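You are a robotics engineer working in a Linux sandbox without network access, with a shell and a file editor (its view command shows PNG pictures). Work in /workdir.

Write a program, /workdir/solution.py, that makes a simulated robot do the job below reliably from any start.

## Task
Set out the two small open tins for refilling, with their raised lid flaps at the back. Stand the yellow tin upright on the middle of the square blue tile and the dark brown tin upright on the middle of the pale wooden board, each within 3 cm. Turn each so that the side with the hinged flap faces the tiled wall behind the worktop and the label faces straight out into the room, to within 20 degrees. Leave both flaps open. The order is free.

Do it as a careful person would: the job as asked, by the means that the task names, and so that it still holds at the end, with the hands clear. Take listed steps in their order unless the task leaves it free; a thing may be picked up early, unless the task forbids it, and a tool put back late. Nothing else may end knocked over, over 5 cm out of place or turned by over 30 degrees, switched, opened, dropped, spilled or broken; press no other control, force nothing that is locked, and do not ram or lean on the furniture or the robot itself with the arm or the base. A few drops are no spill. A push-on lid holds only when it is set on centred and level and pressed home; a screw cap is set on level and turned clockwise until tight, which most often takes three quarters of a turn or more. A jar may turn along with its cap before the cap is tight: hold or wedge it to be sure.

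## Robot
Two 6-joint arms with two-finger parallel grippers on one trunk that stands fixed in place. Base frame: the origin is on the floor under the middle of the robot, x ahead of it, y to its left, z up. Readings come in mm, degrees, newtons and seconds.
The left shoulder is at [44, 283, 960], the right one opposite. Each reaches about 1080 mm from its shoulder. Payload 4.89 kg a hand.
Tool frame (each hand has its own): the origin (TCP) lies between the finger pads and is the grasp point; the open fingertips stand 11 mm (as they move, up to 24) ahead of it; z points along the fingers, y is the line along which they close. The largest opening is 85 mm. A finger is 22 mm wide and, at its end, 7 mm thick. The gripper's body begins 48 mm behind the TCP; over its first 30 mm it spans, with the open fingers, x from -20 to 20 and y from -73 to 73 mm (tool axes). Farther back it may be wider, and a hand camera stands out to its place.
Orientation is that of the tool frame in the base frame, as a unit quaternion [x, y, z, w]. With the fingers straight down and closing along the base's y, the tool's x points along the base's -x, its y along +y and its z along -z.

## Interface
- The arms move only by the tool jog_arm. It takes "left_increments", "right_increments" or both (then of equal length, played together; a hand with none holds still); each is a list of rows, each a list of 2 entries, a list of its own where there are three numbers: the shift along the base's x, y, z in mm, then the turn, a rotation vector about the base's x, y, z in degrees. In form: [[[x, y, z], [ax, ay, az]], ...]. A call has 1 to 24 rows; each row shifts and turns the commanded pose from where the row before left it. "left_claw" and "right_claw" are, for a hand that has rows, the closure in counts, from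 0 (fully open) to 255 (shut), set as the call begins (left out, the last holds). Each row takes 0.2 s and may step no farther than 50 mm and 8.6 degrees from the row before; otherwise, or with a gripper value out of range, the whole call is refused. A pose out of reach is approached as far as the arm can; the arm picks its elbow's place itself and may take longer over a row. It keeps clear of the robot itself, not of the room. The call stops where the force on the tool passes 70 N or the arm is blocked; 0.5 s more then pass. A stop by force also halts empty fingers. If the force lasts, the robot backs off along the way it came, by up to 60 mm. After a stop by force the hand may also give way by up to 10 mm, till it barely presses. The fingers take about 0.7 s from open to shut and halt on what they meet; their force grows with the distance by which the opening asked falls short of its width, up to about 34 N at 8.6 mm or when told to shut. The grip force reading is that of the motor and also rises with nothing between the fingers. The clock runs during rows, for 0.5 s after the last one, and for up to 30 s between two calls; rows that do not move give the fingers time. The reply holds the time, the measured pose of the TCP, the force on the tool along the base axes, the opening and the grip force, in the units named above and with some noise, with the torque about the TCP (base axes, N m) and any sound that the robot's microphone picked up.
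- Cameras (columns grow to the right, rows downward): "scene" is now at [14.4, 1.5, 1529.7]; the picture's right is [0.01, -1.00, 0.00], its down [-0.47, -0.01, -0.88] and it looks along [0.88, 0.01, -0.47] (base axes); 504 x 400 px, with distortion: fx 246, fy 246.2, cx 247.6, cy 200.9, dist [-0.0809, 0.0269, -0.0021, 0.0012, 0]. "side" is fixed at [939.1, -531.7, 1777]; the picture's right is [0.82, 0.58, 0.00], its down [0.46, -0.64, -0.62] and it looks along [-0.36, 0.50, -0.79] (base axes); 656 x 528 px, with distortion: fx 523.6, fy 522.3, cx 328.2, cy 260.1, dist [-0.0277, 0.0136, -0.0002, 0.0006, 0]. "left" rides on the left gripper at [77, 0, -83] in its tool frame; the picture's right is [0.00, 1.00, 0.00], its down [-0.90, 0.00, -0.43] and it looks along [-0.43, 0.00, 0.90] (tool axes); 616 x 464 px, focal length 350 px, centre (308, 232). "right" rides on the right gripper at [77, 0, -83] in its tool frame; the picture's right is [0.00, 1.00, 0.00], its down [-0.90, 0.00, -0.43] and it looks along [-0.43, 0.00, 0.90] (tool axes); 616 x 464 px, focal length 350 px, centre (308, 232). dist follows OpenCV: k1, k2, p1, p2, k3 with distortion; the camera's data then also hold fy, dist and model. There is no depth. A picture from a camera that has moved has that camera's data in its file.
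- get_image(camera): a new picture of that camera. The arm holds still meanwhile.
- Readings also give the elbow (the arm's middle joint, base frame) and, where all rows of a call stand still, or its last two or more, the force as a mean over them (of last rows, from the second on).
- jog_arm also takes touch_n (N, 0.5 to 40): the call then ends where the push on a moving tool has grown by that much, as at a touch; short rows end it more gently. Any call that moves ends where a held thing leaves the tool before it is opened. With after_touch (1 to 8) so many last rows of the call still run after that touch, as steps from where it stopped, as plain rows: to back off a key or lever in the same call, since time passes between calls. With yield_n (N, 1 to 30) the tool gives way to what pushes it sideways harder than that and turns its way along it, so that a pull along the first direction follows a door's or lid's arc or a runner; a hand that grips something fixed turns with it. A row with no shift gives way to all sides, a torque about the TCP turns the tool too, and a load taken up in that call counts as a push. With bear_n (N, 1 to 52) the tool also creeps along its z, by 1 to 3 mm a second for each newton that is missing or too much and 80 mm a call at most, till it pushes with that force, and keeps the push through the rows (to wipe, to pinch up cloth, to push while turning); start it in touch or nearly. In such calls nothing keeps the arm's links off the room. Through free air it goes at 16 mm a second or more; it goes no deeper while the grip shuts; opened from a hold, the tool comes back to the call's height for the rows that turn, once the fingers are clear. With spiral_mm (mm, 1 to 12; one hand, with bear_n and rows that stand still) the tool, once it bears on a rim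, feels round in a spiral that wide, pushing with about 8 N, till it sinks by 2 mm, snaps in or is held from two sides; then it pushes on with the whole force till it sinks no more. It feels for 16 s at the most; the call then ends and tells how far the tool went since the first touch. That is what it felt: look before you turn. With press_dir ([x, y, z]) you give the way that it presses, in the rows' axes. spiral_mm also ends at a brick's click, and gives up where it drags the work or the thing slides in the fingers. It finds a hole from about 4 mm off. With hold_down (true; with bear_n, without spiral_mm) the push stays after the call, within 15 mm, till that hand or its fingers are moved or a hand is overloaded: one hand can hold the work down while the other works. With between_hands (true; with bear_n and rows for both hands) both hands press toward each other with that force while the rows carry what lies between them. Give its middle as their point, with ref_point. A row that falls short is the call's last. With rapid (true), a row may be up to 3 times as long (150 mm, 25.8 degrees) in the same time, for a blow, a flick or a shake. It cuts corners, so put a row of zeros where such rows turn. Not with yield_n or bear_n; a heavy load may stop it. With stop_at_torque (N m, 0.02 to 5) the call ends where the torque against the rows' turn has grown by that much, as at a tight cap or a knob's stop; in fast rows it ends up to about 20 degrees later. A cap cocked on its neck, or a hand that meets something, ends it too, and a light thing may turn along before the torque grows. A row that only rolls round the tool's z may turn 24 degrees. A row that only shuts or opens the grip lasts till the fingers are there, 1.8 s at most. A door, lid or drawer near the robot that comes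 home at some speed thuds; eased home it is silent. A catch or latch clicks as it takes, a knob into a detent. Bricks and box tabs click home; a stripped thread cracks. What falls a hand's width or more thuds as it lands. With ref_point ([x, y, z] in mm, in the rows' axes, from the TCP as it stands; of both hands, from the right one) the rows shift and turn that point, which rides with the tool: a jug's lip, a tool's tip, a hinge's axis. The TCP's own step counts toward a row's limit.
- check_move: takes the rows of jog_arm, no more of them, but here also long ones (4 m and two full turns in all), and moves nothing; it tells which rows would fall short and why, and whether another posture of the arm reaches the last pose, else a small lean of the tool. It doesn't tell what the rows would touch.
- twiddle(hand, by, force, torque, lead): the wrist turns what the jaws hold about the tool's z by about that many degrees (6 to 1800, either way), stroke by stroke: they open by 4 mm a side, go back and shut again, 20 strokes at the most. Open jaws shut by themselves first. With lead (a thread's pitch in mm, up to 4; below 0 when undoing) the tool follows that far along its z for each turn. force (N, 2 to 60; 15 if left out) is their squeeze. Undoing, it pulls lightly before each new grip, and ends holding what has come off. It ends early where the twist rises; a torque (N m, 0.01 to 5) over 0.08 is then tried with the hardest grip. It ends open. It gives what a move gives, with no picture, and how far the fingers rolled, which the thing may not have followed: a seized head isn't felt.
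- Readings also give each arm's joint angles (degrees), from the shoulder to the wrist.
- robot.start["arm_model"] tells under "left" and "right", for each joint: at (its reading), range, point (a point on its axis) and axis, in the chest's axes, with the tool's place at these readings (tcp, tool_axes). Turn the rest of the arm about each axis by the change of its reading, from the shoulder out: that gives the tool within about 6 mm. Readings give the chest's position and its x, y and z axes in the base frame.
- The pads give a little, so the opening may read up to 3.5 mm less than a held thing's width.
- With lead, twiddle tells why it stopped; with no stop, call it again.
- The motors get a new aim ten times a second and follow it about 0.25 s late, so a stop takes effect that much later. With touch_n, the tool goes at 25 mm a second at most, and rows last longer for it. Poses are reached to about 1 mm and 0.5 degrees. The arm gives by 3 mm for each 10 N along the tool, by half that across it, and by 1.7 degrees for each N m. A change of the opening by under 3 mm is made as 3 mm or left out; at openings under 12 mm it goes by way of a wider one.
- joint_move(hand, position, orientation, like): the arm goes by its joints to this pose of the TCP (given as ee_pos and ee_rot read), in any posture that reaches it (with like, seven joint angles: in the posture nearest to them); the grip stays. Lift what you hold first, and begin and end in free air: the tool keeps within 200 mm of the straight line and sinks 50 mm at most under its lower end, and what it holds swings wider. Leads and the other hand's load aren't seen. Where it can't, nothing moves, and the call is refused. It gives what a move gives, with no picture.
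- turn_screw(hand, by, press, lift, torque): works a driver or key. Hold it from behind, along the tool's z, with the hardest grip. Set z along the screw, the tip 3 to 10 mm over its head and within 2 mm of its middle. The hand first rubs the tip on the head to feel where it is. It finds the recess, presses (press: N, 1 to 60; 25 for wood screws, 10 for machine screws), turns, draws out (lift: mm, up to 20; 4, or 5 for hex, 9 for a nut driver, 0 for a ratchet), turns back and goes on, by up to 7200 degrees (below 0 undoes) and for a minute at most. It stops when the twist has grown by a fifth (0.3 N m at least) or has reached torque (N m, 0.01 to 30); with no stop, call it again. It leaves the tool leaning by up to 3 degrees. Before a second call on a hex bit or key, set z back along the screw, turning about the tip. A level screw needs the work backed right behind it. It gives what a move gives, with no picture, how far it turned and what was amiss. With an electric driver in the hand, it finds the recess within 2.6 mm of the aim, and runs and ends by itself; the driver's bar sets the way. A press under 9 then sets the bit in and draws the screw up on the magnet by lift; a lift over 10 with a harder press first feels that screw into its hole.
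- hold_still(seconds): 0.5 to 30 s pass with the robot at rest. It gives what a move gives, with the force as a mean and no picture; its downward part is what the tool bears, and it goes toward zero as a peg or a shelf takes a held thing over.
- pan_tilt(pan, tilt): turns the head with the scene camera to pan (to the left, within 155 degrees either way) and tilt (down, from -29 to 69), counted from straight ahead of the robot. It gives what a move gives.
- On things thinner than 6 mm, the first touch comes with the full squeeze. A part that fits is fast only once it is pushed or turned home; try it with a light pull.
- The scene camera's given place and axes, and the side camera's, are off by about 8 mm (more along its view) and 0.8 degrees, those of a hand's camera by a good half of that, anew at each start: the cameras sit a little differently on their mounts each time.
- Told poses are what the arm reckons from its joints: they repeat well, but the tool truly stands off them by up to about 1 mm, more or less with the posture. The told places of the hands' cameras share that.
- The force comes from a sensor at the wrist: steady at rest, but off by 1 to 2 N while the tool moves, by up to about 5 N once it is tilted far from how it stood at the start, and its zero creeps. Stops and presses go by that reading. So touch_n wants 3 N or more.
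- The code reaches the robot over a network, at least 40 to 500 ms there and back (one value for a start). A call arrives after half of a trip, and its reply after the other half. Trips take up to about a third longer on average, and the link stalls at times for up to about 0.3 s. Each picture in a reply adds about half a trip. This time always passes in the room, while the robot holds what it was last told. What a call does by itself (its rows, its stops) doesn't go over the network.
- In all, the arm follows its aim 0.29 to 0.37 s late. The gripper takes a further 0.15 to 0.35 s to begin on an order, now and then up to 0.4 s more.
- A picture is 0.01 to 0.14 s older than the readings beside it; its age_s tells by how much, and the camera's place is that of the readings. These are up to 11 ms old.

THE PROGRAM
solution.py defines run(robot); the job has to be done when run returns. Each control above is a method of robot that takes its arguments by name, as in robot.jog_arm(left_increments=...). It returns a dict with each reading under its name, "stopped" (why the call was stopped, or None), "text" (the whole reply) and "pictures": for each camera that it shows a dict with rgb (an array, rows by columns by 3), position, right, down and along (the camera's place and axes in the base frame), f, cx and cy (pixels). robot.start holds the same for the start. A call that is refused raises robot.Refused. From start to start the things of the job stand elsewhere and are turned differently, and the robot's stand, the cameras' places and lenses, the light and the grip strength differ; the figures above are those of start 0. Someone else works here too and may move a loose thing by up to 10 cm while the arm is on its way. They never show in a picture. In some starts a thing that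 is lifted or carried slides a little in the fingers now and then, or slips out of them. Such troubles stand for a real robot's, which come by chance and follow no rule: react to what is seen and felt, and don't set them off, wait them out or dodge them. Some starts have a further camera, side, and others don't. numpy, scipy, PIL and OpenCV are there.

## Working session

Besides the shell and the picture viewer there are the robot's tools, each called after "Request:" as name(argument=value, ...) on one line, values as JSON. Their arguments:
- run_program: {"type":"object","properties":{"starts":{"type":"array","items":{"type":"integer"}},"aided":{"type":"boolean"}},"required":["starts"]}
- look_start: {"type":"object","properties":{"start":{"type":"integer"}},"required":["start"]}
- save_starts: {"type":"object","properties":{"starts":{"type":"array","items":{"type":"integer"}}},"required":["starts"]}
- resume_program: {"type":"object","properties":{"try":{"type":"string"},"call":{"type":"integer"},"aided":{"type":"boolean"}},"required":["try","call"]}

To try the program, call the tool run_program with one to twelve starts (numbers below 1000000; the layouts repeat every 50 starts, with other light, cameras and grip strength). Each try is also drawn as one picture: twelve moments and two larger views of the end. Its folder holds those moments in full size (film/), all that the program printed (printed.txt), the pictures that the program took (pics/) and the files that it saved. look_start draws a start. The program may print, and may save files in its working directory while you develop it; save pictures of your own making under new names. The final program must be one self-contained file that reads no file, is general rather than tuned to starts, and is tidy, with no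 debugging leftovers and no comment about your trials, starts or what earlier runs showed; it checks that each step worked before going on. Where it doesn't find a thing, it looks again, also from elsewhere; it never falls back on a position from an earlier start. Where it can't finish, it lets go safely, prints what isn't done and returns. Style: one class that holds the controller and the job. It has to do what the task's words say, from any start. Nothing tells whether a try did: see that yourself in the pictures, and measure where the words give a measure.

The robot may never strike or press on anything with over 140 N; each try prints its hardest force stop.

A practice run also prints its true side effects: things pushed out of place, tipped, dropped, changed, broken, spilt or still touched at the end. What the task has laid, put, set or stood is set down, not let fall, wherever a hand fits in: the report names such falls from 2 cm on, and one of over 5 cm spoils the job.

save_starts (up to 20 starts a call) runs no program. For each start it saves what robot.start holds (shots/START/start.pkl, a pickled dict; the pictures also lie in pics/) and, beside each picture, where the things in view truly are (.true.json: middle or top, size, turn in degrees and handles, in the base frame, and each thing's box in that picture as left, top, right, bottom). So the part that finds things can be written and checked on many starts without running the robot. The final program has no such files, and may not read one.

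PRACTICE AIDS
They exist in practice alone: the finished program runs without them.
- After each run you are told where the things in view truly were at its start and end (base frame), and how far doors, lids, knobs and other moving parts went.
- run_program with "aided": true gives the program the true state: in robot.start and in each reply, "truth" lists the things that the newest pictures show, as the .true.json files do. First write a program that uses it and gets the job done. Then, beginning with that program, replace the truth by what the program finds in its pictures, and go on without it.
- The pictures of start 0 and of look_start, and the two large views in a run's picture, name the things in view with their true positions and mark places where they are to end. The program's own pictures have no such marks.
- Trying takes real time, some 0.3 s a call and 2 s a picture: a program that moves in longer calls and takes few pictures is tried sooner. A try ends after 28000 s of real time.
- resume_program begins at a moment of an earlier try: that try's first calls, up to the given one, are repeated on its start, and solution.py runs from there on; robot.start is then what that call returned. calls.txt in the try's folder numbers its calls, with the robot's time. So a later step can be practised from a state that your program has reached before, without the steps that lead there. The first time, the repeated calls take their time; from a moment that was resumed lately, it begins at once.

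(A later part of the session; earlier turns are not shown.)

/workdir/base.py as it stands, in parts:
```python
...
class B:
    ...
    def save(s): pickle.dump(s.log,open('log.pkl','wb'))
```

View /workdir/v/final_ends.png

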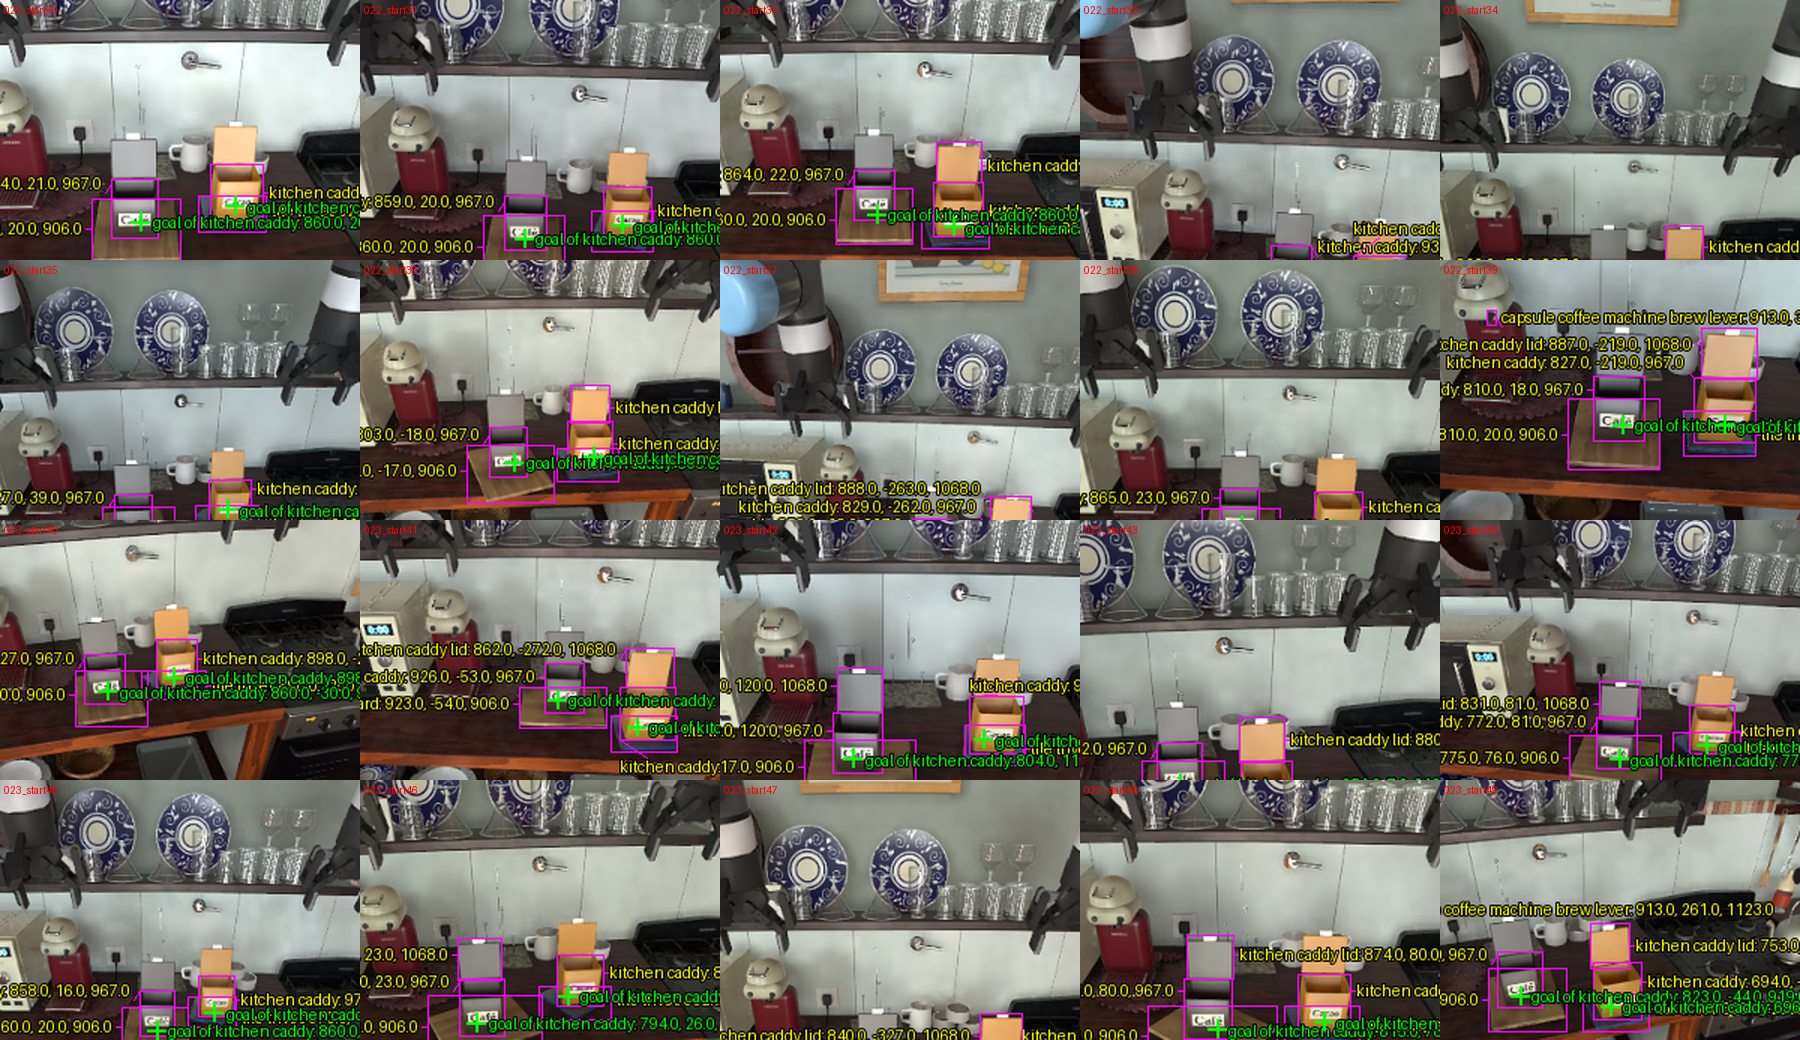

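View /workdir/runs/023_start41/film.png

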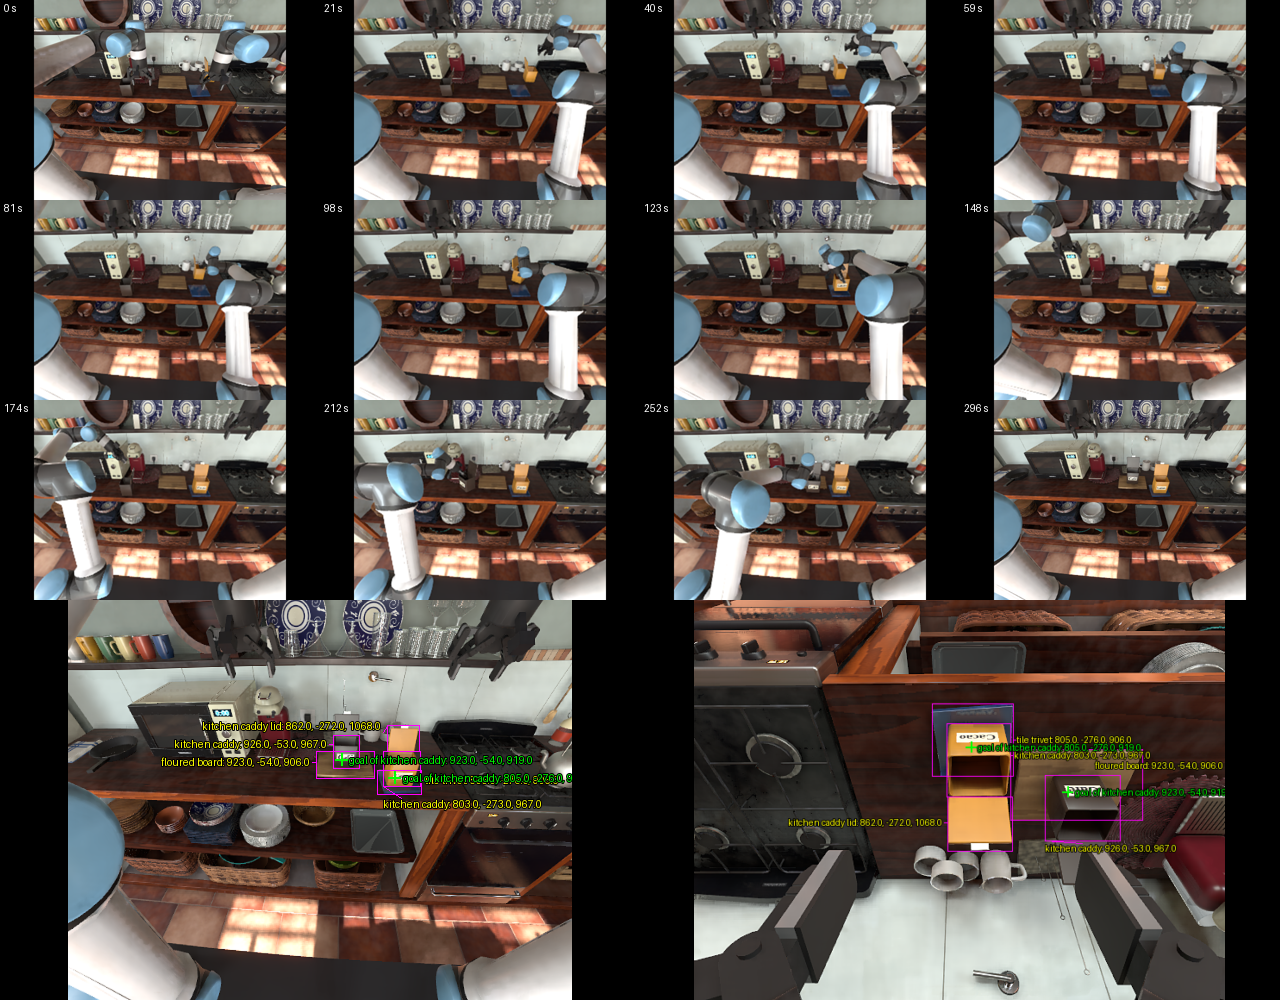

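```bash
cd /workdir && ls runs/022_start33/film | tail -3; python - <<'EOF'
from PIL import Image,ImageDraw
import glob
ss=[33,34,35,37,38,41,43,45,47]
W=Image.new('RGB',(3*560,3*380))
for i,s in enumerate(ss):
    d=glob.glob(f'runs/02[23]_start{s}')[0]
    im=Image.open(d+'/film.png').convert('RGB').crop((1045,410,1205,540)).resize((560,380),Image.LANCZOS)
    fs=sorted(glob.glob(d+'/film/*'))
    sc=[f for f in fs if Image.open(f).size==(504,400)] if fs else []
    if sc: im=Image.open(sc[-1]).convert('RGB').crop((130,70,410,260)).resize((560,380),Image.LANCZOS)
    ImageDraw.Draw(im).text((4,4),str(s),fill='red')
    W.paste(im,(i%3*560,i//3*380))
W.save('v/final_ends2.png')
EOF
```

```text
09_213s.png
10_251s.png
11_291s.png
```

View /workdir/v/final_ends2.png

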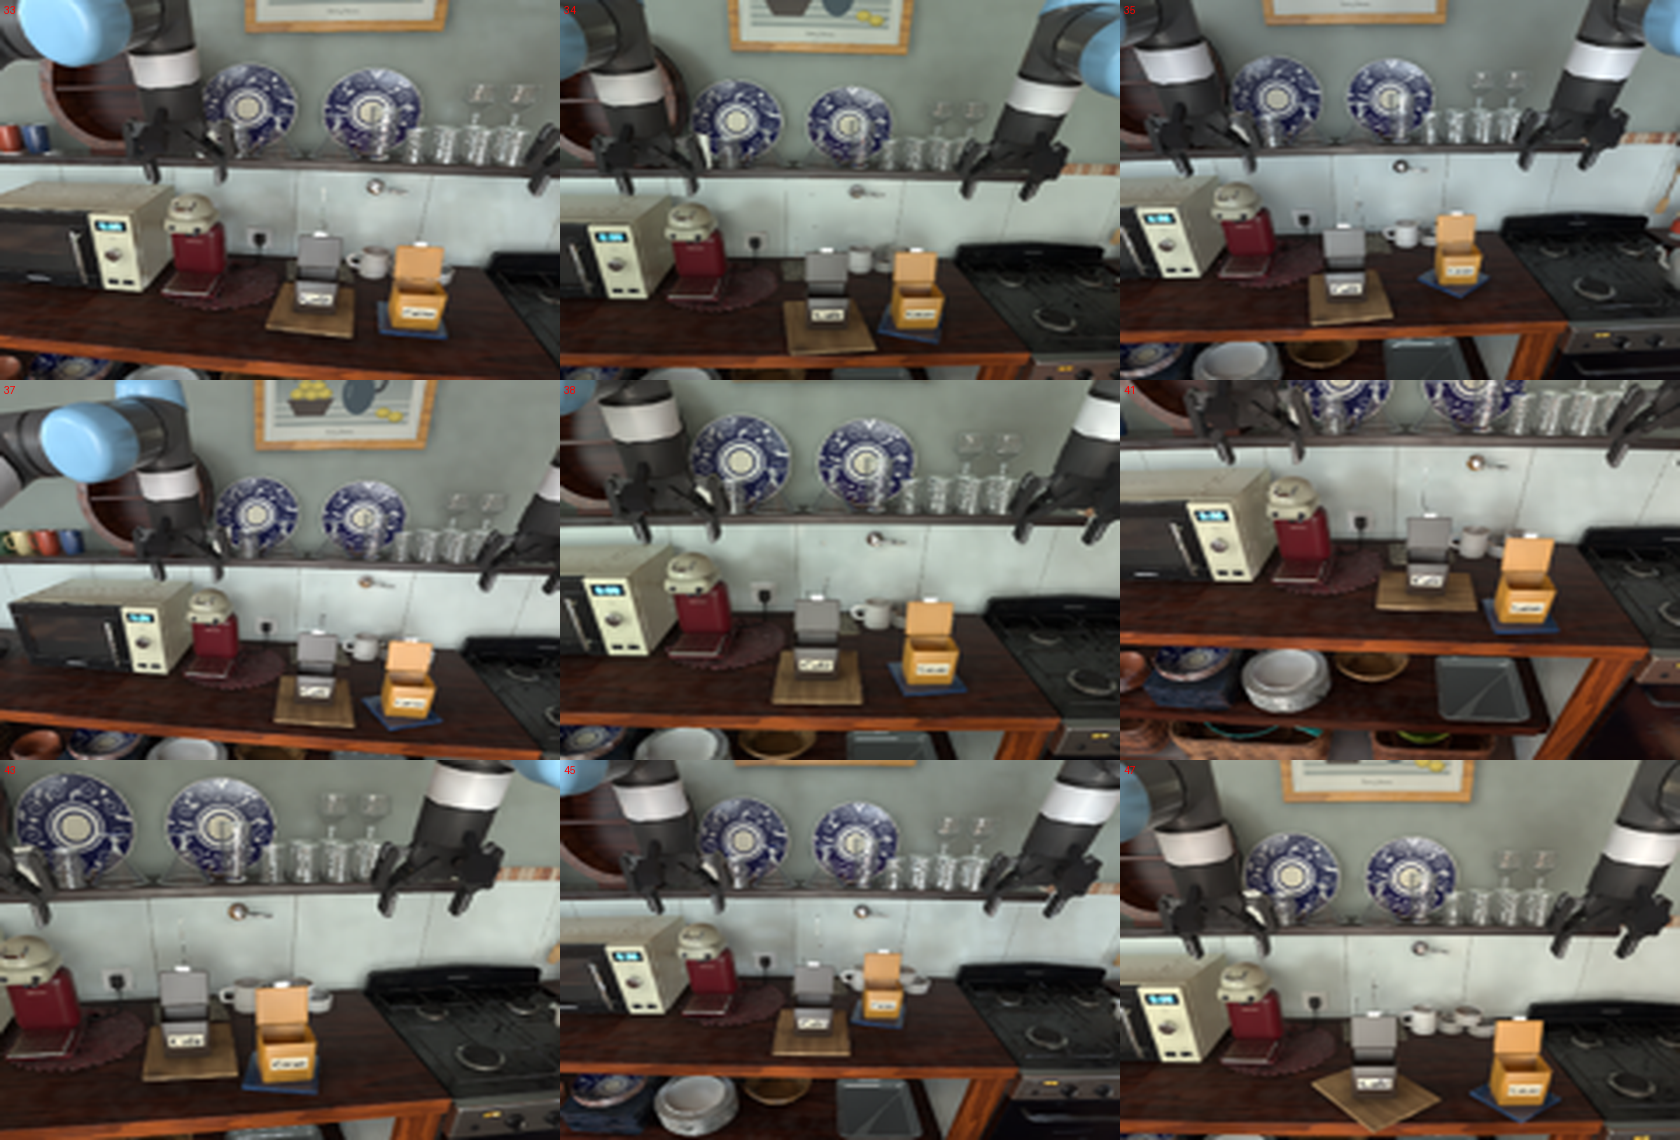

